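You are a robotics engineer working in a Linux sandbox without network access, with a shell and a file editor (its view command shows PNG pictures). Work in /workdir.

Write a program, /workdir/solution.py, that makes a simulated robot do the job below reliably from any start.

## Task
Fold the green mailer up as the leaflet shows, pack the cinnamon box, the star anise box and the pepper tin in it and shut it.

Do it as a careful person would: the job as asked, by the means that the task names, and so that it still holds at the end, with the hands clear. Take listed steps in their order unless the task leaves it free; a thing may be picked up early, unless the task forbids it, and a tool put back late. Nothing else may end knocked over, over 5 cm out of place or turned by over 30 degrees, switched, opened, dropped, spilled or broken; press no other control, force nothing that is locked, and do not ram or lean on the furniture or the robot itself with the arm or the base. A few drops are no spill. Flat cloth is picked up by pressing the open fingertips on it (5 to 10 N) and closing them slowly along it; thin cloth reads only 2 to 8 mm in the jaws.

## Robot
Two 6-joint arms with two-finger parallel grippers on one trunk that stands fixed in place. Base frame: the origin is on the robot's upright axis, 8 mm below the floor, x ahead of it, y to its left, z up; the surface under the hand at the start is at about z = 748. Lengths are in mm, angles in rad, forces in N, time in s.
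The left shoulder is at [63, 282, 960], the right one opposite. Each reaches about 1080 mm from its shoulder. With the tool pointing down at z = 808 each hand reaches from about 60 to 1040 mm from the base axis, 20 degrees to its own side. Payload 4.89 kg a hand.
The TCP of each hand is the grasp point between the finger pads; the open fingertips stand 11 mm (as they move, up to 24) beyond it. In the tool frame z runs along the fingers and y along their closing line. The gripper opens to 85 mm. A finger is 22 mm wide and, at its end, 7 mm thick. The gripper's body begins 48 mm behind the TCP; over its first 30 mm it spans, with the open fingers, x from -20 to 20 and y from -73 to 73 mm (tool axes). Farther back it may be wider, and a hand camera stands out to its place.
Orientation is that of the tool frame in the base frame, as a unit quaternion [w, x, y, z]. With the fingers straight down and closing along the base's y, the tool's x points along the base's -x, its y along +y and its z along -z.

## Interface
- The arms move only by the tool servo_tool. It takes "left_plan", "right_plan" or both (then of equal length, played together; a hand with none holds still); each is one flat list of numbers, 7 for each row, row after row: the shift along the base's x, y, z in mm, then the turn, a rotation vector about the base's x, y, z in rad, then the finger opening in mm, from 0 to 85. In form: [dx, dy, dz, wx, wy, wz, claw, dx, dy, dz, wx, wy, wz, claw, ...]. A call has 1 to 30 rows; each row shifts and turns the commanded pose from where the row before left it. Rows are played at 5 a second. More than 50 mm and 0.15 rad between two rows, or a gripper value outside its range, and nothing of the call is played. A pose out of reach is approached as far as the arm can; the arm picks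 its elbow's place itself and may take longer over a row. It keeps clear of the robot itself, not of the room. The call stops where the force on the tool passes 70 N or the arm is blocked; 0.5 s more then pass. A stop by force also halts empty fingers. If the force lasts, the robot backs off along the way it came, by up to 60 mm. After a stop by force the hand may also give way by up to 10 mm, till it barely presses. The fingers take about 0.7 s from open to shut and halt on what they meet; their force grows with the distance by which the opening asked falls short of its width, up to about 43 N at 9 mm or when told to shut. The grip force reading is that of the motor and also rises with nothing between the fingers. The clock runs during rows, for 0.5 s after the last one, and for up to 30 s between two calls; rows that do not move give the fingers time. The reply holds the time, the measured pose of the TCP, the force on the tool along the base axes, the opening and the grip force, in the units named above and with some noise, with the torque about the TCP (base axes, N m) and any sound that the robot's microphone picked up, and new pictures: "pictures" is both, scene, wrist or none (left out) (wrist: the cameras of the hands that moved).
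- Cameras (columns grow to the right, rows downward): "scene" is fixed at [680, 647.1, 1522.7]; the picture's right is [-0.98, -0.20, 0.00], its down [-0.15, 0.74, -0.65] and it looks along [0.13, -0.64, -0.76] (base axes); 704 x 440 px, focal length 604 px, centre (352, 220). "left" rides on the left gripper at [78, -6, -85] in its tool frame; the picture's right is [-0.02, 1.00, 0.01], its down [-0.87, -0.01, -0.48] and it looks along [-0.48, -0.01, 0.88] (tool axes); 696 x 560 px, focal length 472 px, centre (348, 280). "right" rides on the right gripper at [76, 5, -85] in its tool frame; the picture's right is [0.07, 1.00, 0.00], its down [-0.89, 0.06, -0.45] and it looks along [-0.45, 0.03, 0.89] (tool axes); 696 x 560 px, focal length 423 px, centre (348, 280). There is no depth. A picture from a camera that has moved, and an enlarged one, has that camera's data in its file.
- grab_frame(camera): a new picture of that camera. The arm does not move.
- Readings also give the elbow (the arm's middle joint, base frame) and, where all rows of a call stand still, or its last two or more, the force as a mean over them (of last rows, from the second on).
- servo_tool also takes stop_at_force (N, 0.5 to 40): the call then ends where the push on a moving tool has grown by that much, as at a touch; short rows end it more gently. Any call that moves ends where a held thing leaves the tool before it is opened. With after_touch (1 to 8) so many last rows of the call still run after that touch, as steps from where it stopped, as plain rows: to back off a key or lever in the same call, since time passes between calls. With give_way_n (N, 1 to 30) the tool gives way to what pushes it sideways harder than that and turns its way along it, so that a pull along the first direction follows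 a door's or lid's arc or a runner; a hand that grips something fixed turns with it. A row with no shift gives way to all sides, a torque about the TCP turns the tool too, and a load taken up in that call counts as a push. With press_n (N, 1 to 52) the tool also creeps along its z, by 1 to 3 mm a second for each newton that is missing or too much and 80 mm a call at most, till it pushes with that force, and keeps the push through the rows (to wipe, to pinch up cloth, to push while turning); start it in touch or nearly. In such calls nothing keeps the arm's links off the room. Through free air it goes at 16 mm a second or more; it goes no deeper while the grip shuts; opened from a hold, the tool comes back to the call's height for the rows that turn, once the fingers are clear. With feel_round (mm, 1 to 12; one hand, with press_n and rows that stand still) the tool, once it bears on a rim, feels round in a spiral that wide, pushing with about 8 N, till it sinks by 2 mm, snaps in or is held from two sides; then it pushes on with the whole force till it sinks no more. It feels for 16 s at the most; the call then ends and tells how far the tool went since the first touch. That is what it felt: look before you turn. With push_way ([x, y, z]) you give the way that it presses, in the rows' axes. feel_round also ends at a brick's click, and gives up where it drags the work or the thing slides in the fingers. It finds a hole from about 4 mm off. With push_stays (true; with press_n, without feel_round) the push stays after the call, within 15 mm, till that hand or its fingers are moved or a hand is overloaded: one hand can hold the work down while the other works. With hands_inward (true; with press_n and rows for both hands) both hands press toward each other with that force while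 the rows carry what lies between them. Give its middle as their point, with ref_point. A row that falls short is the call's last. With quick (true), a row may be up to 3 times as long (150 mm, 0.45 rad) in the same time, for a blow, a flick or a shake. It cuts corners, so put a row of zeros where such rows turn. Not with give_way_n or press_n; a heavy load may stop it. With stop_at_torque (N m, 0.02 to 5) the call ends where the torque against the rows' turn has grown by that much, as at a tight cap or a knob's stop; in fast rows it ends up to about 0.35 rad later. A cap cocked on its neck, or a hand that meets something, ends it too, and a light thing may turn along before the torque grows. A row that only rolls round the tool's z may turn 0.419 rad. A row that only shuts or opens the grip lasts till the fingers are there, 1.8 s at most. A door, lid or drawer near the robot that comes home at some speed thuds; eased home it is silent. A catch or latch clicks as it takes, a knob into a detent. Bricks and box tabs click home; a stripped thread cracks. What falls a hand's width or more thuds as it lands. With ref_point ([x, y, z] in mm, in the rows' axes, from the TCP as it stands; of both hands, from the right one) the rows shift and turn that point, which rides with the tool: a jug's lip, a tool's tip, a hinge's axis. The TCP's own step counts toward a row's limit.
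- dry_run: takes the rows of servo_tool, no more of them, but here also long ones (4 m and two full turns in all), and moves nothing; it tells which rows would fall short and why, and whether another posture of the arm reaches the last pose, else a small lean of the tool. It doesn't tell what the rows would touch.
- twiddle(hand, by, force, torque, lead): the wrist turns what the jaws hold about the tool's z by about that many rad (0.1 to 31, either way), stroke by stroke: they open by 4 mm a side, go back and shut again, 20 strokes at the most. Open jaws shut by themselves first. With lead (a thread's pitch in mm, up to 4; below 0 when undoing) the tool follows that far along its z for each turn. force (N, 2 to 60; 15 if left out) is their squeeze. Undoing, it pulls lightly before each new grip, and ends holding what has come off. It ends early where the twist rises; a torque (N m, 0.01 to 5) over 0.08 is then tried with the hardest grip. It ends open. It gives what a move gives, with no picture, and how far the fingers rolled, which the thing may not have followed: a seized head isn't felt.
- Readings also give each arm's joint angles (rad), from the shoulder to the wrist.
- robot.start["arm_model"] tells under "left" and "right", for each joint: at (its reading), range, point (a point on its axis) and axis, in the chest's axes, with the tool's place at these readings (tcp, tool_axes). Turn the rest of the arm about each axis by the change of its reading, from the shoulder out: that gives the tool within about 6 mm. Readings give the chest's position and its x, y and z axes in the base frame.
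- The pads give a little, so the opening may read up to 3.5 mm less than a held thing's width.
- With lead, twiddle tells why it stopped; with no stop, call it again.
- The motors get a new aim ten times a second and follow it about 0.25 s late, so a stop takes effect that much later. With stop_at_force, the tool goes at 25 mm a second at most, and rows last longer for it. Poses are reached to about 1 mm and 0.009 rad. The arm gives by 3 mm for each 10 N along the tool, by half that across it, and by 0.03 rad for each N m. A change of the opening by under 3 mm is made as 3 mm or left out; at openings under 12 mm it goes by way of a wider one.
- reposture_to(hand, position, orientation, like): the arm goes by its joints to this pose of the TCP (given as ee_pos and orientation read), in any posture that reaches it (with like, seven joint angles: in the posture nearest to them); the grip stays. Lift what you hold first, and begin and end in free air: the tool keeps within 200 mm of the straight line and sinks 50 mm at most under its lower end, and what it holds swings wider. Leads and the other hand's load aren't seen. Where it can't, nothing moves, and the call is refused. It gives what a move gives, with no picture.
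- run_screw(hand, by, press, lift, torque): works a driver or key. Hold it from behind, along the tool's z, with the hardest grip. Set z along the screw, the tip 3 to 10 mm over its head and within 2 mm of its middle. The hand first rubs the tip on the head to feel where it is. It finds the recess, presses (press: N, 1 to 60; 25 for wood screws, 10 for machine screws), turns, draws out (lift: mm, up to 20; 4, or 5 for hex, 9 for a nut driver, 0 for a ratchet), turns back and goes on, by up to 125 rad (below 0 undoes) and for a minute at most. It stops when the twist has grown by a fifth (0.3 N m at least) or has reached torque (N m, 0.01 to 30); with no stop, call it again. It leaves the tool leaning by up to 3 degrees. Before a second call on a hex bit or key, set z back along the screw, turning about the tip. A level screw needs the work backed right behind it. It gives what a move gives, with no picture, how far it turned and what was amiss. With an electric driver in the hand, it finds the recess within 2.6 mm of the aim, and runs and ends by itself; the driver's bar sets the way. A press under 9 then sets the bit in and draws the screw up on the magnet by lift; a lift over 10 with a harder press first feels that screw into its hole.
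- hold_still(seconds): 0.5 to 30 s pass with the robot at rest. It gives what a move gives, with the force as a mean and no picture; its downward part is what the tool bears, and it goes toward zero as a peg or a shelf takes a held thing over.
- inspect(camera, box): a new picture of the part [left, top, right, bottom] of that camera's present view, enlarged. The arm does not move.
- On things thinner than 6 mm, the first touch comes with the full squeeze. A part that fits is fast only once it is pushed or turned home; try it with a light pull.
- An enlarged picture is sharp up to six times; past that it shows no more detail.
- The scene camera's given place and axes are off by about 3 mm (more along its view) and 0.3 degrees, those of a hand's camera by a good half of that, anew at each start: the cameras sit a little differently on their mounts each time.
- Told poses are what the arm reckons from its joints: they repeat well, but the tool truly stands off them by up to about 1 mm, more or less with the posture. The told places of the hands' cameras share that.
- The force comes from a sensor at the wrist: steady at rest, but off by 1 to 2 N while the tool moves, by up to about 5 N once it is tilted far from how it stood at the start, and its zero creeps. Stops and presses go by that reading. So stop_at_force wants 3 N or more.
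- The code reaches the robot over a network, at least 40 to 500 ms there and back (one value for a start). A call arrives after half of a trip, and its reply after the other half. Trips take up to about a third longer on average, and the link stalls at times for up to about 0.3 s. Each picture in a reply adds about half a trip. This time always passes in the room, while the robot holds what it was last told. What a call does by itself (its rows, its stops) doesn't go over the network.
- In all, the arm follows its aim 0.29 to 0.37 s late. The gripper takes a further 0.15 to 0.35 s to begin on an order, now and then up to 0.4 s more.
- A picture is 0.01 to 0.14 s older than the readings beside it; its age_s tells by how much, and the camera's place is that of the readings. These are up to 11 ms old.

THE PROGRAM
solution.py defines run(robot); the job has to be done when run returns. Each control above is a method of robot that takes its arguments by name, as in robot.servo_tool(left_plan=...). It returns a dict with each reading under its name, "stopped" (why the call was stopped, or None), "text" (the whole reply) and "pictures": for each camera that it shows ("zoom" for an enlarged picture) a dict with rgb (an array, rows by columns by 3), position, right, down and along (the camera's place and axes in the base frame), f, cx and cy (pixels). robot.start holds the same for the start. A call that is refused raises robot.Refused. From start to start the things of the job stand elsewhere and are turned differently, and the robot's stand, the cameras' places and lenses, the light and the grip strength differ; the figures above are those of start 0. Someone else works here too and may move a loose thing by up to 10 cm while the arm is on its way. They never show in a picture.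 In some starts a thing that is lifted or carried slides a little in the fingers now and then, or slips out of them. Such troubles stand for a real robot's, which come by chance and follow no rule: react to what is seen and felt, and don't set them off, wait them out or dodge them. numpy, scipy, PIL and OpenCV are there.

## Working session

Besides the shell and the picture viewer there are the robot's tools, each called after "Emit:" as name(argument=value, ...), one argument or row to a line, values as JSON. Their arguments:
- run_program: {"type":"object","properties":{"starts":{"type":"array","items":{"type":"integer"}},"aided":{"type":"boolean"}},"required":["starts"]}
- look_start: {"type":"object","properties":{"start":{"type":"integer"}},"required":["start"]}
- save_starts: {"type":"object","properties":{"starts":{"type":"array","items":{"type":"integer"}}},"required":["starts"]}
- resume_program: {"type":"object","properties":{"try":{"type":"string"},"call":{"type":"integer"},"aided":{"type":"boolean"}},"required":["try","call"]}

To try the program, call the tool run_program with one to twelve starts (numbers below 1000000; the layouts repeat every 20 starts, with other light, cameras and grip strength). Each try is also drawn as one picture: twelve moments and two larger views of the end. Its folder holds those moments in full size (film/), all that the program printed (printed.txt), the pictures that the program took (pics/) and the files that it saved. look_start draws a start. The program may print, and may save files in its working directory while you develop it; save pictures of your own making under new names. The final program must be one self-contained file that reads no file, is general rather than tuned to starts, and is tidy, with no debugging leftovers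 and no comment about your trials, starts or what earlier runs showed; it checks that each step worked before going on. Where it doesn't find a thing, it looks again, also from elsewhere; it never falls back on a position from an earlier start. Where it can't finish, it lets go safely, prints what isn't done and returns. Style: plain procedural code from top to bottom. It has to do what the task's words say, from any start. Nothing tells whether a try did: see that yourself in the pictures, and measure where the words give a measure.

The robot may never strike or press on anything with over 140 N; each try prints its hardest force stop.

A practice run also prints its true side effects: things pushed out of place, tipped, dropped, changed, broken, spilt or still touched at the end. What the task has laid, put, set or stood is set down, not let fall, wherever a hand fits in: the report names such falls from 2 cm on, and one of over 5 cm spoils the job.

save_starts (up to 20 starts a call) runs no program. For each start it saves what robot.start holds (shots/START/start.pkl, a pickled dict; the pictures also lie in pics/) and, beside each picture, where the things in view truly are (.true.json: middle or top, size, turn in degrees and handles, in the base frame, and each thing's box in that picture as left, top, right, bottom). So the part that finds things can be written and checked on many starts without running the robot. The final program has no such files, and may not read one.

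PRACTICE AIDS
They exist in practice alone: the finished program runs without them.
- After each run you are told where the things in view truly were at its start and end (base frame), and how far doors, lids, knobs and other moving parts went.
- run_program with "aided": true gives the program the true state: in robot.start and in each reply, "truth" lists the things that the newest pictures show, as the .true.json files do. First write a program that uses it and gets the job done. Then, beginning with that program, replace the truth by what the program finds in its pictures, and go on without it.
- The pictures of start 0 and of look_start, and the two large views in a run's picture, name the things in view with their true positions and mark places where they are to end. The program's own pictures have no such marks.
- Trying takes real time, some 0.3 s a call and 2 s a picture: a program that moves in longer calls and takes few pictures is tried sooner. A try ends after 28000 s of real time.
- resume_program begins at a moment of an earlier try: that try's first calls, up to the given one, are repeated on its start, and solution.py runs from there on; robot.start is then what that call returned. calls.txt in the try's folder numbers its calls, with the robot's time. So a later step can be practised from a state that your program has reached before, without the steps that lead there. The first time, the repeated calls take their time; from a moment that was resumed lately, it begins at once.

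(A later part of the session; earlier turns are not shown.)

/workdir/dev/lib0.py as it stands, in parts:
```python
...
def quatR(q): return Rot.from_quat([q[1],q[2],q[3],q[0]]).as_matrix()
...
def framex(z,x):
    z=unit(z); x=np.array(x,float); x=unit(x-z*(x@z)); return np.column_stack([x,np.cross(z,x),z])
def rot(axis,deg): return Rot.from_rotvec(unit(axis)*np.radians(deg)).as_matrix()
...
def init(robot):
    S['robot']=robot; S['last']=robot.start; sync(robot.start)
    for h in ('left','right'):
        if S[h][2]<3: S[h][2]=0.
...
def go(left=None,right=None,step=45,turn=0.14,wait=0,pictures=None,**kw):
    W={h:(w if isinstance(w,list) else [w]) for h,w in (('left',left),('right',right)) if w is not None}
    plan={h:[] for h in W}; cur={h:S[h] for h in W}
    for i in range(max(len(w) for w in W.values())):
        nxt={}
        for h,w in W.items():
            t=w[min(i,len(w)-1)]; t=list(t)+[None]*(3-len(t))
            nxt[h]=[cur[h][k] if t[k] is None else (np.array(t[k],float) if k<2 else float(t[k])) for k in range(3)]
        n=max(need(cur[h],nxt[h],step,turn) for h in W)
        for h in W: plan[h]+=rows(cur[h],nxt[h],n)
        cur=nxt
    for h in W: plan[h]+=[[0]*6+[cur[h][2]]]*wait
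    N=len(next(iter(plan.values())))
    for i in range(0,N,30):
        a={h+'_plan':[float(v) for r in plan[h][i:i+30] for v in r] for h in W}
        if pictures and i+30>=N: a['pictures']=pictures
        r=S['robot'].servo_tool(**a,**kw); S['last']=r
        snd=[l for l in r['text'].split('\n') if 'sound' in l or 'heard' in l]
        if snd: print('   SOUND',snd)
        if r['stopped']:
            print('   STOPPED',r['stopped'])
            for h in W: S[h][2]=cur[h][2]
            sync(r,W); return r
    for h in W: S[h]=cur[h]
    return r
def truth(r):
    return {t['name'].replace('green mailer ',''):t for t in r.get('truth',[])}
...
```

```bash
cd /workdir && cat > dev/mont.py <<'E'
import sys,glob
from PIL import Image, ImageDraw
def mont(fs,out,cols=3,sc=1.0):
    ims=[Image.open(f).convert('RGB') for f in fs]
    ims=[i.resize((int(i.width*sc),int(i.height*sc)),Image.LANCZOS) for i in ims]
    w=max(i.width for i in ims);h=max(i.height for i in ims)
    W=Image.new('RGB',(w*min(cols,len(ims)),h*((len(ims)+cols-1)//cols)))
    d=ImageDraw.Draw(W)
    for k,i in enumerate(ims):
        W.paste(i,((k%cols)*w,(k//cols)*h)); d.text(((k%cols)*w+3,(k//cols)*h+3),fs[k].split('/')[-1][:-4],fill=(255,255,0))
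    W.save(out)
if __name__=='__main__':
    mont(sys.argv[3:],'/workdir/dev/v.png',int(sys.argv[1]),float(sys.argv[2]))
E
ls runs/003_start4/pics/*.png; cut -c1-400 runs/003_start4/printed.txt | head -30;  tail -1 runs/003_start4/printed.txt | cut -c1-900; python3 dev/mont.py 2 1 runs/003_start4/pics/00[2-5]_zoom.png
```

```text
runs/003_start4/pics/000_left.png
runs/003_start4/pics/000_right.png
runs/003_start4/pics/000_scene.png
runs/003_start4/pics/001_left.png
runs/003_start4/pics/001_right.png
runs/003_start4/pics/001_scene.png
runs/003_start4/pics/002_zoom.png
runs/003_start4/pics/003_zoom.png
runs/003_start4/pics/004_zoom.png
runs/003_start4/pics/005_zoom.png
runs/003_start4/pics/006_right.png
runs/003_start4/pics/006_scene.png
runs/003_start4/pics/007_right.png
runs/003_start4/pics/007_scene.png
runs/003_start4/pics/009_left.png
runs/003_start4/pics/009_right.png
runs/003_start4/pics/009_scene.png
runs/003_start4/pics/010_left.png
runs/003_start4/pics/010_scene.png
runs/003_start4/pics/011_right.png
runs/003_start4/pics/012_zoom.png
runs/003_start4/pics/013_left.png
runs/003_start4/pics/013_scene.png
runs/003_start4/pics/014_zoom.png
runs/003_start4/pics/015_left.png
runs/003_start4/pics/015_scene.png
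runs/003_start4/pics/016_zoom.png
runs/003_start4/pics/018_zoom.png
time: 1.5
left_ee_pos: [450.6, 400.1, 1049.4]
left_orientation: [0.002, 0.001, 1.0, 0.0]
left_ft_force: [0.0, -0.1, 0.0]
left_wrist_torque: [0.0, -0.02, -0.01]
left_gripper_width: 85.3
left_grasp_force: 0.0
left_joint angles: [-0.298, -0.283, 0.0, 2.051, 1.773, 1.571, -0.3]
left_elbow: [-51.0, 378.1, 1368.0]
right_ee_pos: [461.3, 62.9, 1064.8]
right_orientation: [-0.241, -0.001, 0.97, 0.0]
right_ft_force: [-1.7, 3.0, -0.8]
right_wrist_torque: [-0.34, -0.19, 0.19]
right_gripper_width: 85.3
right_grasp_force: 0.0
right_joint angles: [0.564, 0.515, 0.0, 1.08, 1.175, 1.319, 0.506]
right_elbow: [233.2, -302.0, 1330.1]
left joints allow a turn about the tool's z of: [2.618, -3.316]
right joints allow a turn about the tool's z of: [2.443, -3.491]
chest position: [0.3, 0.1, 960.0]
chest axes: [[1.0, 0.0001, -0.0003], [-0.0001, 1.0, -0.0001], [0.0003, 0.0001, 1.0]]
time: 13.5
left_ee_pos: [449.5, 199.4, 950.7]
left_orientation: [0.0, 0.001, 1.0, 0.0]
left_ft_force: [0.0, -0.2, 0.2]
left_wrist_torque: [0.02, 0.0, -0.01]
left_gripper_width: 85.3
left_grasp_force: 0.0
left_joint angles: [0.211, -0.033, 0.0, 2.117, 2.084, 1.571, 0.209]
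left_elbow: [44.9, 416.1, 1385.0]
{'stopped': None, 'text': 'every row is in reach', 'every row is in reach': '', 'truth': [{'name': 'green mailer', 'centre': [421.0, 63.0, 735.0], 'size': [177.0, 102.0, 3.0], 'yaw': -81.0, 'tilt': 0, 'foot_top_z': [734.0, 737.0]}, {'name': 'cinnamon box', 'centre': [483.0, 298.0, 743.0], 'size': [75.0, 30.0, 19.0], 'yaw': 33.0, 'tilt': 0, 'foot_top_z': [734.0, 753.0]}, {'name': 'star anise box', 'centre': [474.0, -241.0, 742.0], 'size': [54.0, 42.0, 18.0], 'yaw': -34.0, 'tilt': 0, 'foot_top_z': [734.0, 751.0]}, {'name': 'pepper tin', 'centre': [335.0, 376.0, 743.0], 'size': [44.0, 44.0, 18.0], 'yaw': 0.0, 'tilt': 0, 'foot_top_z': [734.0, 752.0]}, {'name': 'green mailer left back ear', 'centre': [480.0, 181.0, 735.0], 'handles': [[474.0, 198.0, 735.0]], 'moves': 'turns', 'axis': [0.99, 0.16, 0.0], 'pivot': [486.0, 160.0, 735.0], 'now': 0.0, 'shut_open': [90.0, 0.0]}, {'name': 'green mail
```

View /workdir/dev/v.png

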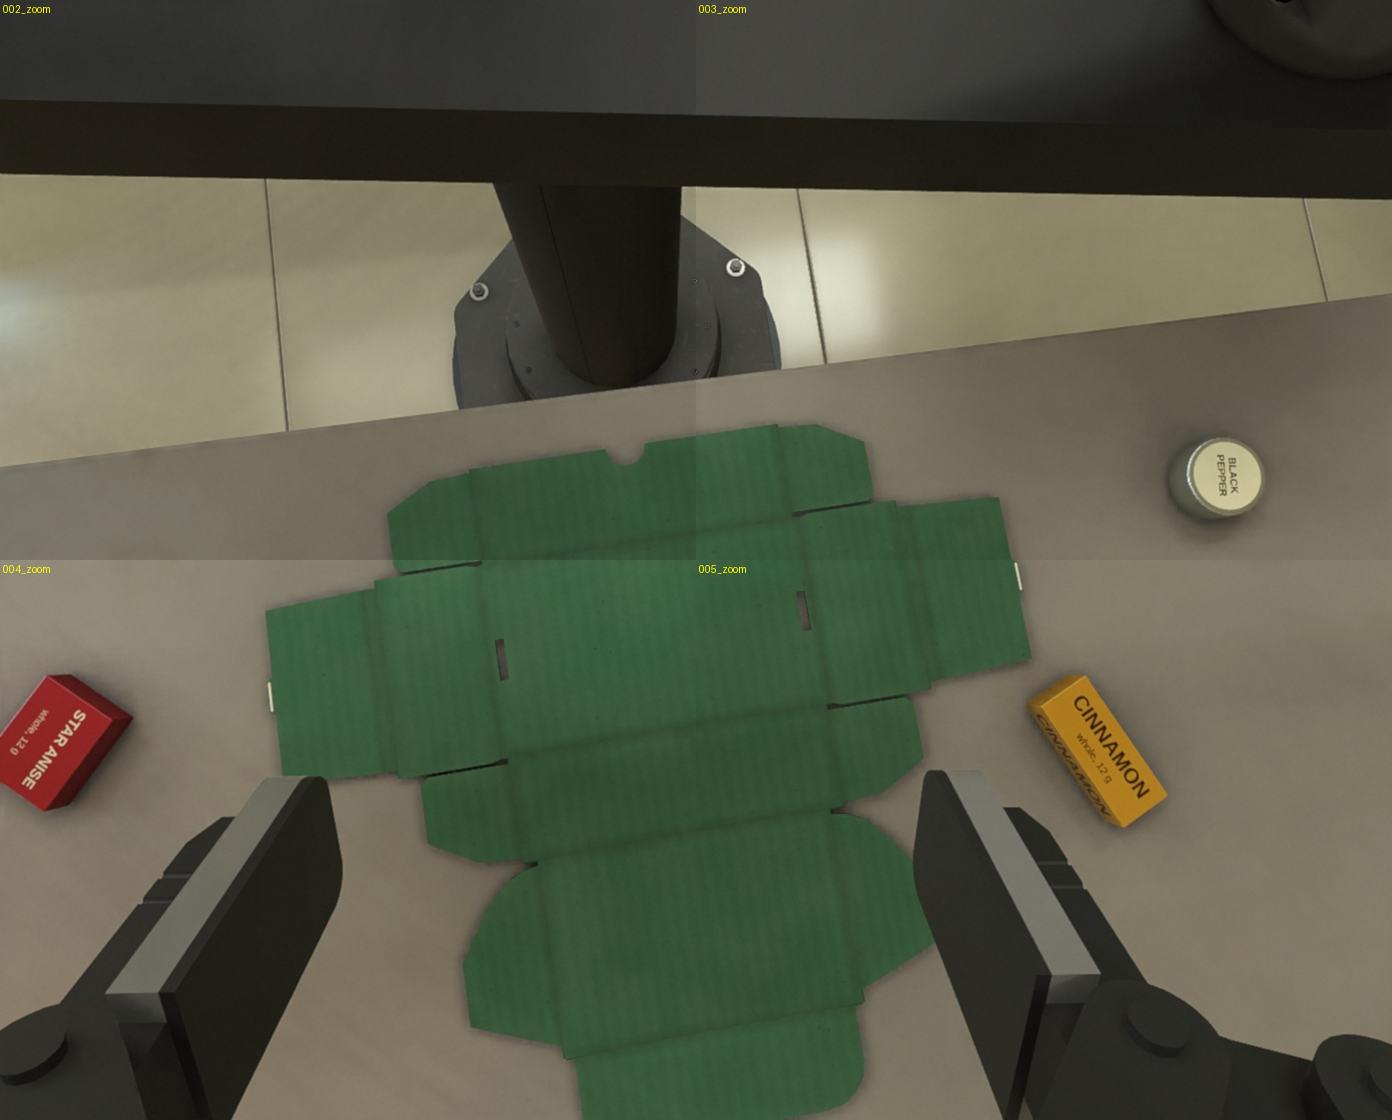

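```bash
cd /workdir && cd runs/003_start4/pics && python3 /workdir/dev/mont.py 3 0.8 007_right.png 011_right.png 012_zoom.png 014_zoom.png 016_zoom.png 018_zoom.png; grep -E "STOP|^time|ee_pos" ../printed.txt | head -30; cat ../calls.txt | head -12
```

```text
time: 1.5
left_ee_pos: [450.6, 400.1, 1049.4]
right_ee_pos: [461.3, 62.9, 1064.8]
time: 13.5
left_ee_pos: [449.5, 199.4, 950.7]
right_ee_pos: [449.7, -100.2, 1100.5]
time: 17.2
left_ee_pos: [449.5, 199.6, 950.9]
right_ee_pos: [449.7, -100.3, 1100.4]
time: 20.4
left_ee_pos: [449.5, 199.6, 951.0]
right_ee_pos: [449.7, -100.3, 1100.4]
time: 23.2
left_ee_pos: [449.5, 199.6, 950.9]
right_ee_pos: [449.7, -100.3, 1100.4]
time: 27.7
left_ee_pos: [449.5, 199.6, 951.0]
right_ee_pos: [449.7, -100.3, 1100.4]
1 1.5 s servo_tool
2 2.1 s inspect
3 2.5 s inspect
4 2.9 s inspect
5 3.2 s inspect
6 5.4 s servo_tool
7 7.2 s servo_tool
8 9.9 s servo_tool
9 13.5 s servo_tool
10 17.2 s servo_tool
11 17.7 s grab_frame
12 18.1 s inspect
```

View /workdir/dev/v.png

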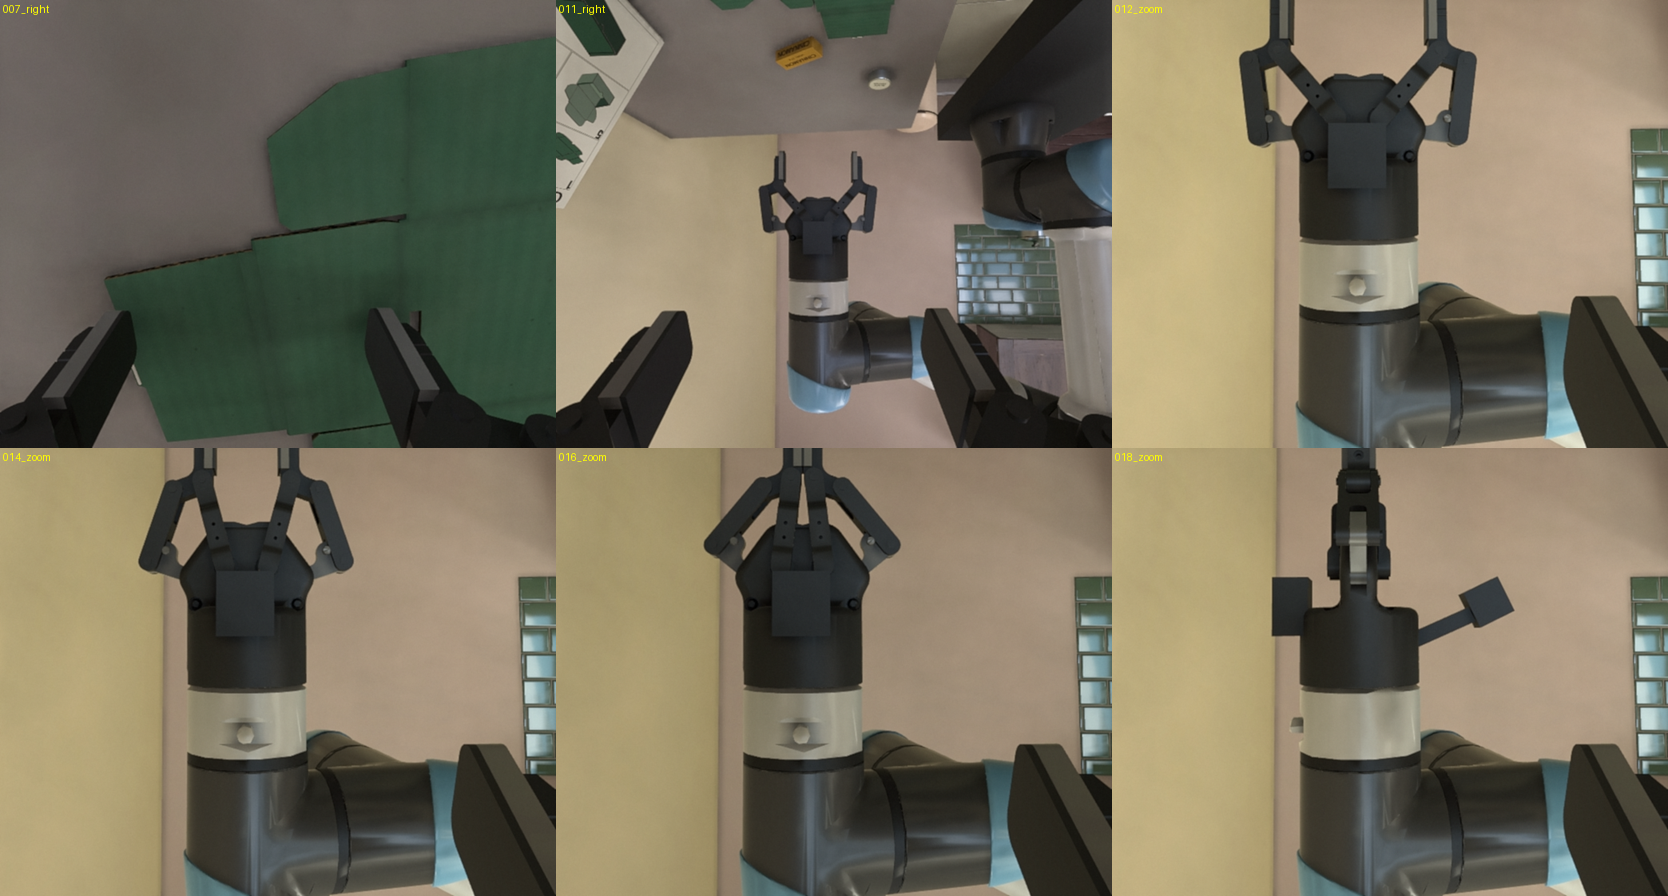

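```bash
cd /workdir && cat > dev/rect.py <<'E'
import json,numpy as np,cv2
from PIL import Image
def loadpic(f):
    p=json.load(open(f[:-4]+'.json')); p={k:(np.array(v) if isinstance(v,list) else v) for k,v in p.items()}
    p['rgb']=np.array(Image.open(f).convert('RGB')); return p
def proj(p,P):
    d=P-p['position']; z=d@p['along']; return p['cx']+p['f']*(d@p['right'])/z-0.5, p['cy']+p['f']*(d@p['down'])/z-0.5
def rect(ps,o,ex,ey,xr,yr,sc,grid=10):
    X,Y=np.meshgrid(np.arange(xr[0],xr[1],1/sc),np.arange(yr[1],yr[0],-1/sc))
    P=np.array(o)+X[...,None]*np.array(ex)+Y[...,None]*np.array(ey)
    out=np.zeros(X.shape+(3,),np.uint8)
    for p in ps:
        u,v=proj(p,P); h,w=p['rgb'].shape[:2]; ok=(u>=-.5)&(u<=w-.5)&(v>=-.5)&(v<=h-.5)
        out[ok]=cv2.remap(p['rgb'],u.astype('f4'),v.astype('f4'),cv2.INTER_CUBIC,borderMode=cv2.BORDER_REPLICATE)[ok]
    out=(255*(out/255.)**0.7).astype(np.uint8)
    if grid:
        g=out.copy()
        for x in range(int(np.ceil(xr[0]/grid))*grid,xr[1],grid):
            c=int(round((x-xr[0])*sc)); cv2.line(g,(c,0),(c,9999),(255,255,0) if x%50==0 else (255,255,255))
        for y in range(int(np.ceil(yr[0]/grid))*grid,yr[1],grid):
            c=int(round((yr[1]-y)*sc)); cv2.line(g,(0,c),(9999,c),(255,255,0) if y%50==0 else (255,255,255))
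        out=cv2.addWeighted(out,.75,g,.25,0)
        for x in range(int(np.ceil(xr[0]/50))*50,xr[1],50): cv2.putText(out,str(x),(int((x-xr[0])*sc),12),0,.45,(255,0,0))
        for y in range(int(np.ceil(yr[0]/50))*50,yr[1],50): cv2.putText(out,str(y),(0,int((yr[1]-y)*sc)),0,.45,(255,0,0))
    return out
E
cd dev && python3 - <<'E'
from rect import *
ps=[loadpic(f'/workdir/runs/003_start4/pics/00{i}_zoom.png') for i in range(2,6)]
a=np.radians(-81.0)
Image.fromarray(rect(ps,[421.2,63,736.7],[np.cos(a),np.sin(a),0],[-np.sin(a),np.cos(a),0],(-220,220),(-115,250),3.5)).save('v.png')
E
```

```text
(no output)
```

View /workdir/dev/v.png

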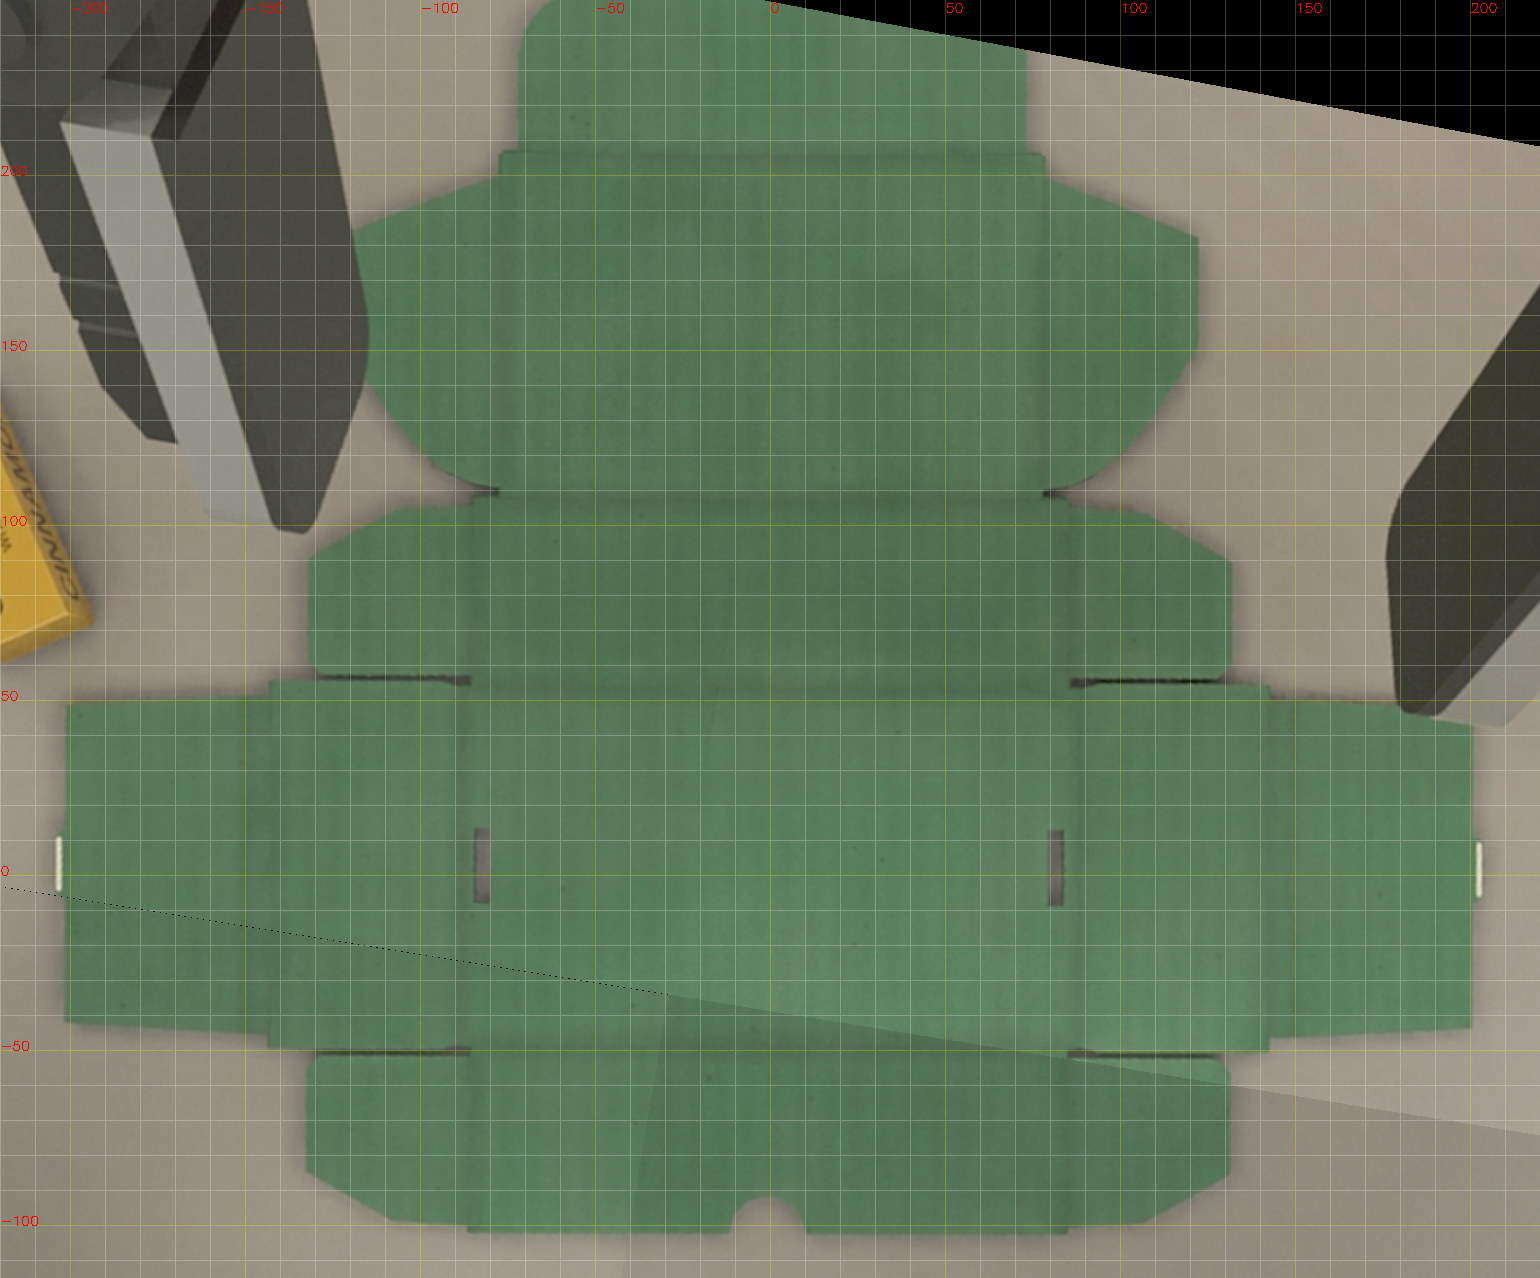

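```bash
cd /workdir && cat >> dev/lib0.py <<'E'
_print=print
def print(*a,**k):
    with open('log.txt','a') as f: _print(*a,file=f,**k)
def tiplen(w): return 11+np.sqrt(57.5**2-(37-(85-w)/2)**2)-44
B={}
def setbox(c,yaw,a,b,H):
    B.update(o=np.array(c,float),R=rot([0,0,1],yaw),a=a,b=b,H=H)
def P(tip,R,w,off=(0,0,0)):
    Rw=B['R']@R
    return (B['o']+B['R']@np.array(tip,float)-Rw@(np.array(off,float)+[0,0,tiplen(w)]),Rw,w)
def tipof(r,h,off=(0,0,0)):
    R=quatR(r[h+'_orientation']); return B['R'].T@(np.array(r[h+'_ee_pos'])+R@(np.array(off,float)+[0,0,tiplen(min(85,r[h+'_gripper_width']))])-B['o'])
def show(tag,r):
    T=truth(r)
    print(tag,'t=%.1f'%r['time'],*[f"{h[0].upper()} {tipof(r,h)} F{B['R'].T@np.array(r[h+'_ft_force'])} w{r[h+'_gripper_width']}" for h in ('left','right')])
    print('      ',{''.join(x[0] for x in n.split()):t['now'] for n,t in sorted(T.items()) if 'now' in t and abs(t['now'])>0.5}, (B['R'].T@(T['green mailer']['centre']-B['o']),T['green mailer']['yaw'],T['green mailer']['tilt']) if 'green mailer' in T else '')
X,Y,Z=np.eye(3)
E
cat > dev/e2.py <<'E'
def run(robot):
    init(robot)
    setbox([421.2,63,733.8],-81,89,51.3,53.6); a,b,H=89,51.3,53.6
    RL=rot(Y,-25)@framex(-Z,-X)
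    RR=rot(X,10)@framex(-Z,-Y)
    r=go(left=P([-50,10,100],RL,0),right=P([45,-b-H-20,100],RR,0))
    r=go(left=P([-50,10,10],RL,0),right=P([45,-b-H-20,10],RR,0),pictures='both'); show('above',r)
    r=go(left=P([-50,10,-5],RL,0,[11,0,0]),stop_at_force=8,step=2); show('hold',r); print(tipof(r,'left',[11,0,0]),r['text'])
    r=go(right=P([45,-b-H-30,-5],RR,0,[11,0,0]),stop_at_force=4,step=1); show('table',r); print(tipof(r,'right',[11,0,0]))
    r=robot.hold_still(seconds=1); show('still',r); print(tipof(r,'right',[11,0,0]))
    RR=framex(-Z,-Y)
    r=go(right=P([45,-b-H-6,5],RR,0,[-11,0,0]),pictures='both'); show('pre',r)
    r=go(right=P([45,-b-H-6,-3],RR,0,[-11,0,0]),stop_at_force=3,step=1); show('table',r)
    z0=tipof(r,'right')[2]
    for dz in (0.3,0.6,0.9):
        r=go(right=P([45,-b-H-6,z0+dz],RR,0,[-11,0,0]),wait=2); show('up%.1f'%dz,r)
    z0+=.9
    r=go(right=P([45,-b-H+4,z0],RR,0,[-11,0,0]),stop_at_force=3,step=1); show('edge',r)
    y0=tipof(r,'right',[-11,0,0])[1]; rad=-y0-b; print('rad',rad)
    for th in (5,10,15,20,30,40,50):
        t=np.radians(th); q=rad-th*0.03
        r=go(right=P([45,-b-q*np.cos(t),z0+q*np.sin(t)],RR,0,[-11,0,0]),step=3,wait=2); show('arc%d'%th,r)
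    r=go(right=P([45,-b-H-10,30],RR,0,[-11,0,0]),pictures='both'); show('rel',r)
    for i in range(3):
        r=robot.hold_still(seconds=3); show('still',r)
E
cat dev/lib0.py dev/e2.py > solution.py
```

```text
(no output)
```

Emit:
run_program(
  starts=[4],
  aided=true,
)

```text
start 4: the program ran to its end; ended at 47 s after 22 calls; force stops 0; side effects: spice mailer is still touched; picture: runs/004_start4/film.png
truly, at the start (base frame, mm): green mailer middle [421.0, 63.0, 735.0], turned -81.0 degrees; cinnamon box middle [483.0, 298.0, 743.0], turned 33.0 degrees; green mailer inside top [425.0, 64.0, 737.0], turned -81.0 degrees; star anise box middle [474.0, -241.0, 742.0], turned -34.0 degrees; pepper tin middle [335.0, 376.0, 743.0], turned 0.0 degrees; green mailer right back ear middle [514.0, -31.0, 735.0], turned to 0.0 degrees (shut 90.0, open 0.0); green mailer right lid wing middle [590.0, -9.0, 735.0], turned to 0.0 degrees (shut 90.0, open 0.0); green mailer right wall top middle [444.0, -82.0, 735.0], turned to -0.0 degrees (shut 90.0, open 0.0); green mailer right inner wall middle [449.0, -111.0, 735.0], turned to -0.0 degrees (shut 90.0, open 0.0); green mailer right outer wall middle [439.0, -52.0, 735.0], turned to -0.0 degrees (shut 90.0, open 0.0); green mailer back wall middle [499.0, 75.0, 735.0], turned to -0.0 degrees (shut 90.0, open 0.0); green mailer lid middle [574.0, 87.0, 735.0], turned to -0.0 degrees (shut 90.0, open 0.0); green mailer right front ear middle [362.0, -56.0, 735.0], turned to -0.0 degrees (shut 90.0, open 0.0); green mailer tuck flap middle [647.0, 99.0, 735.0], turned to -0.0 degrees (shut 90.0, open 0.0); mailer leaflet middle [809.0, 82.0, 866.0], turned -84.0 degrees; green mailer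 front wall middle [344.0, 51.0, 735.0], turned to 0.0 degrees (shut 90.0, open 0.0)
truly, at the end (base frame, mm): green mailer middle [427.0, 62.0, 735.0], turned -81.0 degrees; cinnamon box middle [483.0, 298.0, 743.0], turned 33.0 degrees; green mailer inside top [431.0, 63.0, 737.0], turned -81.0 degrees; star anise box middle [474.0, -241.0, 742.0], turned -34.0 degrees; green mailer left outer wall middle [408.0, 177.0, 735.0], turned to 0.0 degrees (shut 90.0, open 0.0); green mailer front wall middle [350.0, 49.0, 735.0], turned to 0.0 degrees (shut 90.0, open 0.0); green mailer left back ear middle [485.0, 181.0, 735.0], turned to 0.0 degrees (shut 90.0, open 0.0); green mailer left wall top middle [403.0, 207.0, 735.0], turned to -0.0 degrees (shut 90.0, open 0.0); green mailer left front ear middle [333.0, 156.0, 735.0], turned to 0.0 degrees (shut 90.0, open 0.0); green mailer back wall middle [504.0, 75.0, 735.0], turned to -0.0 degrees (shut 90.0, open 0.0); green mailer right front ear middle [369.0, -57.0, 735.0], turned to 0.0 degrees (shut 90.0, open 0.0); green mailer left inner wall middle [398.0, 236.0, 735.0], turned to -0.0 degrees (shut 90.0, open 0.0); green mailer left lid wing middle [564.0, 184.0, 735.0], turned to 0.0 degrees (shut 90.0, open 0.0); green mailer right outer wall middle [446.0, -52.0, 735.0], turned to 0.0 degrees (shut 90.0, open 0.0); green mailer lid middle [580.0, 88.0, 735.0], turned to 0.0 degrees (shut 90.0, open 0.0); green mailer right wall top middle [451.0, -82.0, 735.0], turned to -0.0 degrees (shut 90.0, open 0.0)
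truly, parts that move: green mailer right back ear turns from 90 (shut) to 0 (open) degrees: 0 at the start, 0 to 0 on the way, 0 at the end; green mailer right lid wing turns from 90 (shut) to 0 (open) degrees: 0 at the start, 0 to 0 on the way, 0 at the end; green mailer right wall top turns from 90 (shut) to 0 (open) degrees: -0 at the start, -0 to -0 on the way, -0 at the end; green mailer right inner wall turns from 90 (shut) to 0 (open) degrees: -0 at the start, -0 to -0 on the way, -0 at the end; green mailer right outer wall turns from 90 (shut) to 0 (open) degrees: -0 at the start, -0 to -0 on the way, 0 at the end; green mailer back wall turns from 90 (shut) to 0 (open) degrees: -0 at the start, -0 to -0 on the way, -0 at the end; green mailer lid turns from 90 (shut) to 0 (open) degrees: -0 at the start, -0 to -0 on the way, 0 at the end; green mailer right front ear turns from 90 (shut) to 0 (open) degrees: -0 at the start, -0 to -0 on the way, 0 at the end
```

```bash
cd /workdir && d=$(ls -d runs/* | tail -1); ls $d; cat $d/log.txt
```

```text
calls.txt
film
film.png
log.txt
pics
printed.txt
solution.py
above t=4.2 L [-50.3   9.7  10.2] F[ 0.4 -0.1 -0.3] w0.0 R [  45.7 -125.1   10. ] F[ 1.7  0.4 -0.5] w0.0
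       {} (array([-0. , -0.2,  1.2]), -81.0, 0)
   STOPPED stopped in row 5 (left hand): the force on the tool changed by as much as was asked; the commanded pose now lies on the row's line, as far along as the tool got
hold t=6.3 L [-46.9  10.1   7.4] F[0.6 0.7 0.7] w0.0 R [  45.8 -125.4    9.5] F[ 1.7  0.1 -0.6] w0.0
       {} (array([2.1, 0.5, 1.2]), -81.0, 0)
[-56.8  10.2   2.7] time: 6.3
left_ee_pos: [422.2, 121.1, 763.1]
left_orientation: [0.167, 0.635, 0.741, -0.141]
left_ft_force: [0.8, -0.5, 0.7]
left_wrist_torque: [0.04, 0.08, 0.01]
left_gripper_width: 0.0
left_grasp_force: 17.4
left_joint angles: [0.175, 0.431, 0.0, 2.457, 3.042, 1.157, -1.21]
left_elbow: [232.9, 382.0, 1346.0]
right_ee_pos: [300.3, -2.5, 767.2]
right_orientation: [0.087, -0.078, 0.993, 0.007]
right_ft_force: [0.4, -1.7, -0.6]
right_wrist_torque: [0.23, 0.04, 0.05]
right_gripper_width: 0.0
right_grasp_force: 21.2
right_joint angles: [0.822, 0.421, 0.0, 2.29, 2.85, 1.679, 0.658]
right_elbow: [173.0, -287.8, 1348.1]
left joints allow a turn about the tool's z of: [1.745, -4.189]
chest position: [0.1, -0.1, 960.0]
chest axes: [[1.0, 0.0, 0.0], [0.0, 1.0, 0.0001], [0.0, -0.0001, 1.0]]
stopped in row 5 (left hand): the force on the tool changed by as much as was asked; the commanded pose now lies on the row's line, as far along as the tool got
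   STOPPED stopped in row 11 (right hand): the force on the tool changed by as much as was asked; the commanded pose now lies on the row's line, as far along as the tool got
table t=9.4 L [-47.   10.1   7.4] F[-0.2  0.5  0.2] w0.0 R [  45.7 -124.2    1.1] F[ 1.6  0.1 -0.6] w0.0
       {} (array([2.1, 0.5, 1.2]), -81.0, 0)
[  45.7 -135.    -0.8]
still t=11.1 L [-46.9  10.1   7.5] F[0.7 0.5 0. ] w0.0 R [  45.7 -124.2    1.2] F[ 1.6  0.  -0.5] w0.0
       {} (array([2.1, 0.5, 1.2]), -81.0, 0)
[  45.7 -135.    -0.7]
pre t=12.4 L [-46.9  10.1   7.5] F[0.2 0.5 0.1] w0.0 R [  44.9 -122.3    5.9] F[-0.5 -0.3 -1.3] w0.0
       {} (array([2.1, 0.5, 1.2]), -81.0, 0)
   STOPPED stopped in row 8 (right hand): the force on the tool changed by as much as was asked; the commanded pose now lies on the row's line, as far along as the tool got
table t=15.0 L [-46.9  10.1   7.5] F[0.3 0.6 0. ] w0.0 R [  45.2 -122.6   -0.6] F[-0.1 -0.1 -0.1] w0.0
       {} (array([2.1, 0.5, 1.2]), -81.0, 0)
up0.3 t=16.4 L [-46.9  10.1   7.5] F[0.5 0.4 0.1] w0.0 R [  44.8 -121.4   -0.5] F[ 0.1 -0.3 -0.5] w0.0
       {} (array([2.1, 0.5, 1.2]), -81.0, 0)
up0.6 t=17.9 L [-46.9  10.1   7.5] F[0.3 0.4 0.1] w0.0 R [  44.8 -121.4   -0.5] F[ 0.4 -0.4 -0.1] w0.0
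       {} (array([2.1, 0.5, 1.2]), -81.0, 0)
up0.9 t=19.3 L [-46.9  10.1   7.5] F[ 0.4  0.5 -0.1] w0.0 R [  44.6 -121.5    0.6] F[ 0.5 -0.5 -0.3] w0.0
       {} (array([2.1, 0.5, 1.2]), -81.0, 0)
edge t=22.1 L [-46.9  10.1   7.5] F[ 0.7  0.5 -0.2] w0.0 R [  44.9 -111.5    0.5] F[ 0.4 -0.5 -0.6] w0.0
       {} (array([1.7, 4.6, 1.2]), -81.0, 0)
rad 49.158025594845114
arc5 t=23.7 L [-46.9  10.1   7.5] F[ 0.6  0.6 -0.1] w0.0 R [  44.2 -110.9    4.6] F[ 0.2  0.1 -0.9] w0.0
       {} (array([1.9, 5.6, 1.2]), -81.0, 0)
arc10 t=25.4 L [-46.9  10.1   7.5] F[ 0.3  1.1 -0.1] w0.0 R [  44.7 -109.6    8.8] F[ 0.1 -0.2 -1. ] w0.0
       {} (array([1.9, 5.6, 1.2]), -81.0, 0)
arc15 t=27.0 L [-46.9  10.1   7.5] F[0.3 0.6 0.1] w0.0 R [  44.  -108.5   13.1] F[ 0.2 -0.3 -0.8] w0.0
       {} (array([1.9, 5.6, 1.2]), -81.0, 0)
arc20 t=28.6 L [-46.9  10.1   7.5] F[0.3 0.8 0. ] w0.0 R [  44.5 -107.3   17.1] F[ 0.4 -0.5 -0.4] w0.0
       {} (array([1.9, 5.6, 1.2]), -81.0, 0)
arc30 t=30.5 L [-46.9  10.1   7.5] F[0.4 0.4 0.2] w0.0 R [  44.7 -103.6   24.7] F[ 0.2 -0.4 -0.7] w0.0
       {} (array([1.9, 5.6, 1.2]), -81.0, 0)
arc40 t=32.4 L [-46.9  10.1   7.5] F[0.2 0.4 0. ] w0.0 R [ 43.8 -97.9  31. ] F[-0.1 -0.4 -0.6] w0.0
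       {} (array([1.9, 5.6, 1.2]), -81.0, 0)
arc50 t=34.2 L [-46.9  10.1   7.5] F[0.7 0.3 0. ] w0.0 R [ 44.3 -92.6  36.7] F[ 0.  -0.4 -1.1] w0.0
       {} (array([1.9, 5.6, 1.2]), -81.0, 0)
rel t=35.3 L [-47.   10.1   7.5] F[0.2 0.2 0. ] w0.0 R [  44.7 -125.3   29.6] F[ 0.3  0.2 -0.3] w0.0
       {} (array([1.9, 5.6, 1.2]), -81.0, 0)
still t=39.2 L [-46.9  10.    7.5] F[0.1 0.2 0.1] w0.0 R [  44.7 -125.2   29.7] F[-0.1  0.  -0.5] w0.0
       {} (array([1.9, 5.6, 1.2]), -81.0, 0)
still t=43.0 L [-46.9  10.    7.5] F[ 0.1  0.4 -0.3] w0.0 R [  44.7 -125.2   29.7] F[ 0.2 -0.1 -0.3] w0.0
       {} (array([1.9, 5.6, 1.2]), -81.0, 0)
still t=46.7 L [-46.9  10.    7.5] F[0.  0.3 0. ] w0.0 R [  44.7 -125.2   29.7] F[ 0.1  0.2 -0.4] w0.0
       {} (array([1.9, 5.6, 1.2]), -81.0, 0)
```

```bash
cd /workdir && cat >> dev/lib0.py <<'E'
def show(tag,r):
    T=truth(r); f=lambda v:' '.join('%.1f'%x for x in v)
    print(tag,'t=%.0f'%r['time'],*[f"{h[0].upper()}[{f(tipof(r,h))}] F[{f(B['R'].T@np.array(r[h+'_ft_force']))}]" for h in ('left','right')],
     ' '.join('%s=%.0f'%(''.join(x[0] for x in n.split()),t['now']) for n,t in sorted(T.items()) if 'now' in t and abs(t['now'])>0.5), 'box %s %d %d'%(f(B['R'].T@(T['green mailer']['centre']-B['o'])),T['green mailer']['yaw'],T['green mailer']['tilt']) if 'green mailer' in T else '')
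E
sed -i "s/print('   STOPPED',r\['stopped'\])/print('   STOPPED',r['stopped']) if 'as was asked' not in r['stopped'] else 0/" dev/lib0.py
cat > dev/e2.py <<'E'
def run(robot):
    init(robot)
    setbox([421.2,63,733.8],-81,89,51.3,53.6); a,b,H=89,51.3,53.6
    RL=rot(Y,-25)@framex(-Z,-X)
    RR=framex(-Z,-Y); o=[-11,0,0]
    r=go(left=P([-50,20,100],RL,0),right=P([45,-b-H-20,100],RR,0))
    r=go(left=P([-60,20,10],RL,0,[11,0,0]),right=P([45,-b-H-6,10],RR,0,o),pictures='both'); show('above',r)
    r=go(left=P([-60,20,-1.5],RL,0,[11,0,0]),step=3,wait=2); show('hold',r)
    z0=.5
    r=go(right=P([45,-b-H-6,z0],RR,0,o),step=3,wait=2); show('pre',r)
    r=go(right=P([45,-b-H+6,z0],RR,0,o),stop_at_force=3,step=1); show('edge',r)
    y0=tipof(r,'right',o)[1]; rad=-y0-b; print('rad',rad)
    def pt(th,q): t=np.radians(th); return [45,-b-q*np.cos(t),z0+q*np.sin(t)]
    for th in (0,5,10,15,20,30,40,50):
        r=go(right=P(pt(th,rad-1-th*0.03),RR,0,o),step=3,wait=2); show('arc%d'%th,r)
    r=go(right=P([45,-b-H-10,30],RR,0,o),pictures='both'); show('rel',r)
    for i in range(2):
        r=robot.hold_still(seconds=5); show('still',r)
    r=go(right=P([45,-b-H-10,3],RR,0,o))
    for th in (60,75,90,105,120,135):
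        r=go(right=[P(pt(t,35),RR,0,o) for t in list(range(5,th,15))+[th]],step=10,wait=2); show('push%d'%th,r)
        r=go(right=[P(pt(t,35),RR,0,o) for t in list(range(th,10,-15))+[5]],step=10,wait=2); show('  rel',r)
    for i in range(2):
        r=robot.hold_still(seconds=15); show('still',r)
E
cat dev/lib0.py dev/e2.py > solution.py
```

```text
(no output)
```

Emit:
run_program(
  starts=[4],
  aided=true,
)

```text
start 4: the program ran to its end; ended at 104 s after 31 calls; force stops 0; side effects: spice mailer is still touched; picture: runs/005_start4/film.png
truly, at the start (base frame, mm): green mailer middle [421.0, 63.0, 735.0], turned -81.0 degrees; cinnamon box middle [483.0, 298.0, 743.0], turned 33.0 degrees; green mailer inside top [425.0, 64.0, 737.0], turned -81.0 degrees; star anise box middle [474.0, -241.0, 742.0], turned -34.0 degrees; pepper tin middle [335.0, 376.0, 743.0], turned 0.0 degrees; green mailer right back ear middle [514.0, -31.0, 735.0], turned to 0.0 degrees (shut 90.0, open 0.0); green mailer right lid wing middle [590.0, -9.0, 735.0], turned to 0.0 degrees (shut 90.0, open 0.0); green mailer right wall top middle [444.0, -82.0, 735.0], turned to -0.0 degrees (shut 90.0, open 0.0); green mailer right inner wall middle [449.0, -111.0, 735.0], turned to -0.0 degrees (shut 90.0, open 0.0); green mailer right outer wall middle [439.0, -52.0, 735.0], turned to -0.0 degrees (shut 90.0, open 0.0); green mailer back wall middle [499.0, 75.0, 735.0], turned to -0.0 degrees (shut 90.0, open 0.0); green mailer lid middle [574.0, 87.0, 735.0], turned to -0.0 degrees (shut 90.0, open 0.0); green mailer right front ear middle [362.0, -56.0, 735.0], turned to -0.0 degrees (shut 90.0, open 0.0); green mailer tuck flap middle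 [647.0, 99.0, 735.0], turned to -0.0 degrees (shut 90.0, open 0.0); mailer leaflet middle [809.0, 82.0, 866.0], turned -84.0 degrees; green mailer front wall middle [344.0, 51.0, 735.0], turned to 0.0 degrees (shut 90.0, open 0.0)
truly, at the end (base frame, mm): green mailer middle [423.0, 63.0, 735.0], turned -80.0 degrees; cinnamon box middle [483.0, 298.0, 743.0], turned 33.0 degrees; green mailer inside top [427.0, 64.0, 737.0], turned -80.0 degrees; star anise box middle [474.0, -241.0, 742.0], turned -34.0 degrees; green mailer front wall middle [346.0, 50.0, 735.0], turned to 0.0 degrees (shut 90.0, open 0.0); green mailer left outer wall middle [403.0, 177.0, 735.0], turned to 0.0 degrees (shut 90.0, open 0.0); green mailer right front ear middle [365.0, -56.0, 735.0], turned to 0.0 degrees (shut 90.0, open 0.0); green mailer left back ear middle [481.0, 182.0, 735.0], turned to 0.0 degrees (shut 90.0, open 0.0); green mailer back wall middle [500.0, 76.0, 735.0], turned to -0.0 degrees (shut 90.0, open 0.0); green mailer left wall top middle [398.0, 207.0, 735.0], turned to -0.0 degrees (shut 90.0, open 0.0); green mailer left front ear middle [329.0, 156.0, 735.0], turned to 0.0 degrees (shut 90.0, open 0.0); green mailer left inner wall middle [393.0, 237.0, 735.0], turned to -0.0 degrees (shut 90.0, open 0.0); green mailer right outer wall middle [442.0, -51.0, 735.0], turned to -0.0 degrees (shut 90.0, open 0.0); green mailer left lid wing middle [560.0, 185.0, 735.0], turned to 0.0 degrees (shut 90.0, open 0.0); green mailer right wall top middle [448.0, -82.0, 735.0], turned to 0.0 degrees (shut 90.0, open 0.0); green mailer lid middle [576.0, 89.0, 735.0], turned to 0.0 degrees (shut 90.0, open 0.0)
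truly, parts that move: green mailer right back ear turns from 90 (shut) to 0 (open) degrees: 0 at the start, 0 to 0 on the way, 0 at the end; green mailer right lid wing turns from 90 (shut) to 0 (open) degrees: 0 at the start, 0 to 0 on the way, 0 at the end; green mailer right wall top turns from 90 (shut) to 0 (open) degrees: -0 at the start, -0 to -0 on the way, 0 at the end; green mailer right inner wall turns from 90 (shut) to 0 (open) degrees: -0 at the start, -0 to -0 on the way, -0 at the end; green mailer right outer wall turns from 90 (shut) to 0 (open) degrees: -0 at the start, -0 to -0 on the way, -0 at the end; green mailer back wall turns from 90 (shut) to 0 (open) degrees: -0 at the start, -0 to -0 on the way, -0 at the end; green mailer lid turns from 90 (shut) to 0 (open) degrees: -0 at the start, -0 to -0 on the way, 0 at the end; green mailer right front ear turns from 90 (shut) to 0 (open) degrees: -0 at the start, -0 to -0 on the way, 0 at the end
```

```bash
cd /workdir && d=$(ls -d runs/* | tail -1); cat $d/log.txt
```

```text
above t=4 L[-49.8 18.9 13.6] F[0.2 0.2 -0.1] R[44.9 -121.8 10.6] F[0.3 -0.2 -0.5]  box -0.0 -0.2 1.2 -81 0
hold t=7 L[-49.6 19.7 6.8] F[-0.4 -1.5 11.2] R[45.0 -122.1 10.7] F[0.1 -0.5 -0.4]  box -0.0 -0.2 1.2 -81 0
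pre t=9 L[-49.6 19.7 6.8] F[-0.4 -1.1 11.2] R[44.8 -122.7 1.0] F[0.2 -0.0 -0.5]  box -0.0 -0.2 1.2 -81 0
edge t=12 L[-50.0 20.1 7.2] F[-0.5 0.2 1.7] R[44.7 -115.3 1.0] F[-0.1 -0.7 -0.8]  box 0.1 0.8 1.2 -80 0
rad 52.96999413604641
arc0 t=13 L[-50.0 20.1 7.2] F[-0.3 0.5 1.1] R[44.4 -114.6 0.1] F[-0.5 -1.1 -0.5]  box 0.3 1.8 1.2 -80 0
arc5 t=15 L[-50.0 20.1 7.2] F[-0.0 -0.1 1.3] R[44.6 -114.8 5.0] F[0.0 -0.4 -1.3]  box 0.3 1.8 1.2 -80 0
arc10 t=16 L[-50.0 20.1 7.2] F[-0.2 -0.1 1.4] R[44.6 -113.0 9.5] F[0.2 -0.4 -0.8]  box 0.3 1.8 1.2 -80 0
arc15 t=18 L[-50.0 20.1 7.2] F[-0.3 -0.2 1.4] R[44.2 -112.3 13.7] F[0.2 -0.0 -0.6]  box 0.3 1.8 1.2 -80 0
arc20 t=20 L[-50.0 20.1 7.2] F[-0.0 0.5 1.3] R[44.6 -110.9 17.8] F[0.0 -0.5 -0.7]  box 0.3 1.8 1.2 -80 0
arc30 t=21 L[-50.0 20.1 7.2] F[0.0 0.1 1.1] R[45.1 -107.0 25.8] F[-0.0 -0.2 -0.5]  box 0.3 1.8 1.2 -80 0
arc40 t=23 L[-50.0 20.1 7.2] F[-0.2 0.0 1.0] R[44.5 -101.3 33.4] F[0.4 -0.2 -0.6]  box 0.3 1.8 1.2 -80 0
arc50 t=25 L[-50.0 20.1 7.2] F[-0.1 -0.2 1.1] R[44.7 -95.5 39.7] F[0.0 -0.4 -1.0]  box 0.3 1.8 1.2 -80 0
rel t=26 L[-49.9 20.2 7.2] F[-0.6 0.3 1.8] R[44.9 -126.1 29.9] F[0.4 0.0 -0.7]  box 0.3 1.8 1.2 -80 0
still t=32 L[-49.9 20.2 7.2] F[-0.1 0.3 0.9] R[44.9 -126.1 29.9] F[0.4 0.0 -0.5]  box 0.3 1.8 1.2 -80 0
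still t=38 L[-49.9 20.2 7.2] F[0.1 0.5 1.0] R[44.9 -126.1 29.9] F[0.3 0.1 -0.2]  box 0.3 1.8 1.2 -80 0
push60 t=42 L[-49.9 20.0 7.2] F[-0.2 0.2 1.1] R[45.0 -80.0 30.9] F[0.1 -0.0 -0.6]  box 0.3 1.8 1.2 -80 0
  rel t=44 L[-49.9 20.0 7.2] F[-0.0 -0.2 0.7] R[45.2 -97.4 3.9] F[0.2 0.2 -0.5]  box 0.3 1.8 1.2 -80 0
push75 t=46 L[-49.9 20.0 7.2] F[-0.2 -0.3 1.1] R[44.9 -71.7 34.3] F[0.2 -0.4 -0.9]  box 0.3 1.8 1.2 -80 0
  rel t=49 L[-49.9 20.0 7.2] F[-0.3 -0.1 0.8] R[44.5 -97.2 3.7] F[0.0 0.0 -0.1]  box 0.3 1.8 1.2 -80 0
push90 t=51 L[-49.9 20.0 7.2] F[-0.0 -0.1 0.7] R[44.5 -62.2 35.1] F[0.5 -0.8 -0.3]  box 0.3 1.8 1.2 -80 0
  rel t=54 L[-49.9 20.0 7.2] F[-0.4 -0.0 1.2] R[44.7 -97.2 3.5] F[-0.3 -0.4 0.5]  box 0.3 1.8 1.2 -80 0
push105 t=57 L[-49.9 20.0 7.2] F[-0.0 -0.3 1.0] R[45.1 -53.8 34.4] F[0.4 -1.2 -0.4]  box 0.3 1.8 1.2 -80 0
  rel t=60 L[-50.0 20.1 7.2] F[-0.3 -0.2 0.8] R[44.8 -96.8 3.3] F[0.3 0.2 0.1]  box 0.3 1.8 1.2 -80 0
push120 t=63 L[-49.9 20.0 7.2] F[-0.0 -0.2 0.8] R[44.4 -44.5 30.7] F[0.1 -0.5 -0.6]  box 0.3 1.8 1.2 -80 0
  rel t=66 L[-50.0 20.1 7.2] F[-0.1 -0.3 1.2] R[44.5 -97.0 3.6] F[0.1 -0.0 -0.4]  box 0.3 1.8 1.2 -80 0
push135 t=69 L[-49.9 20.0 7.2] F[-0.1 -0.4 1.0] R[44.0 -37.0 24.4] F[0.4 -0.6 -0.2]  box 0.3 1.8 1.2 -80 0
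  rel t=72 L[-49.9 20.0 7.2] F[-0.1 -0.3 1.0] R[44.1 -97.1 3.4] F[0.4 -0.1 -0.6]  box 0.3 1.8 1.2 -80 0
still t=88 L[-49.9 20.0 7.2] F[-0.2 -0.2 1.0] R[44.1 -97.1 3.4] F[0.2 -0.4 -0.4]  box 0.3 1.8 1.2 -80 0
still t=104 L[-49.9 20.0 7.2] F[-0.3 0.0 1.3] R[44.1 -97.1 3.4] F[0.2 -0.2 -0.7]  box 0.3 1.8 1.2 -80 0
```

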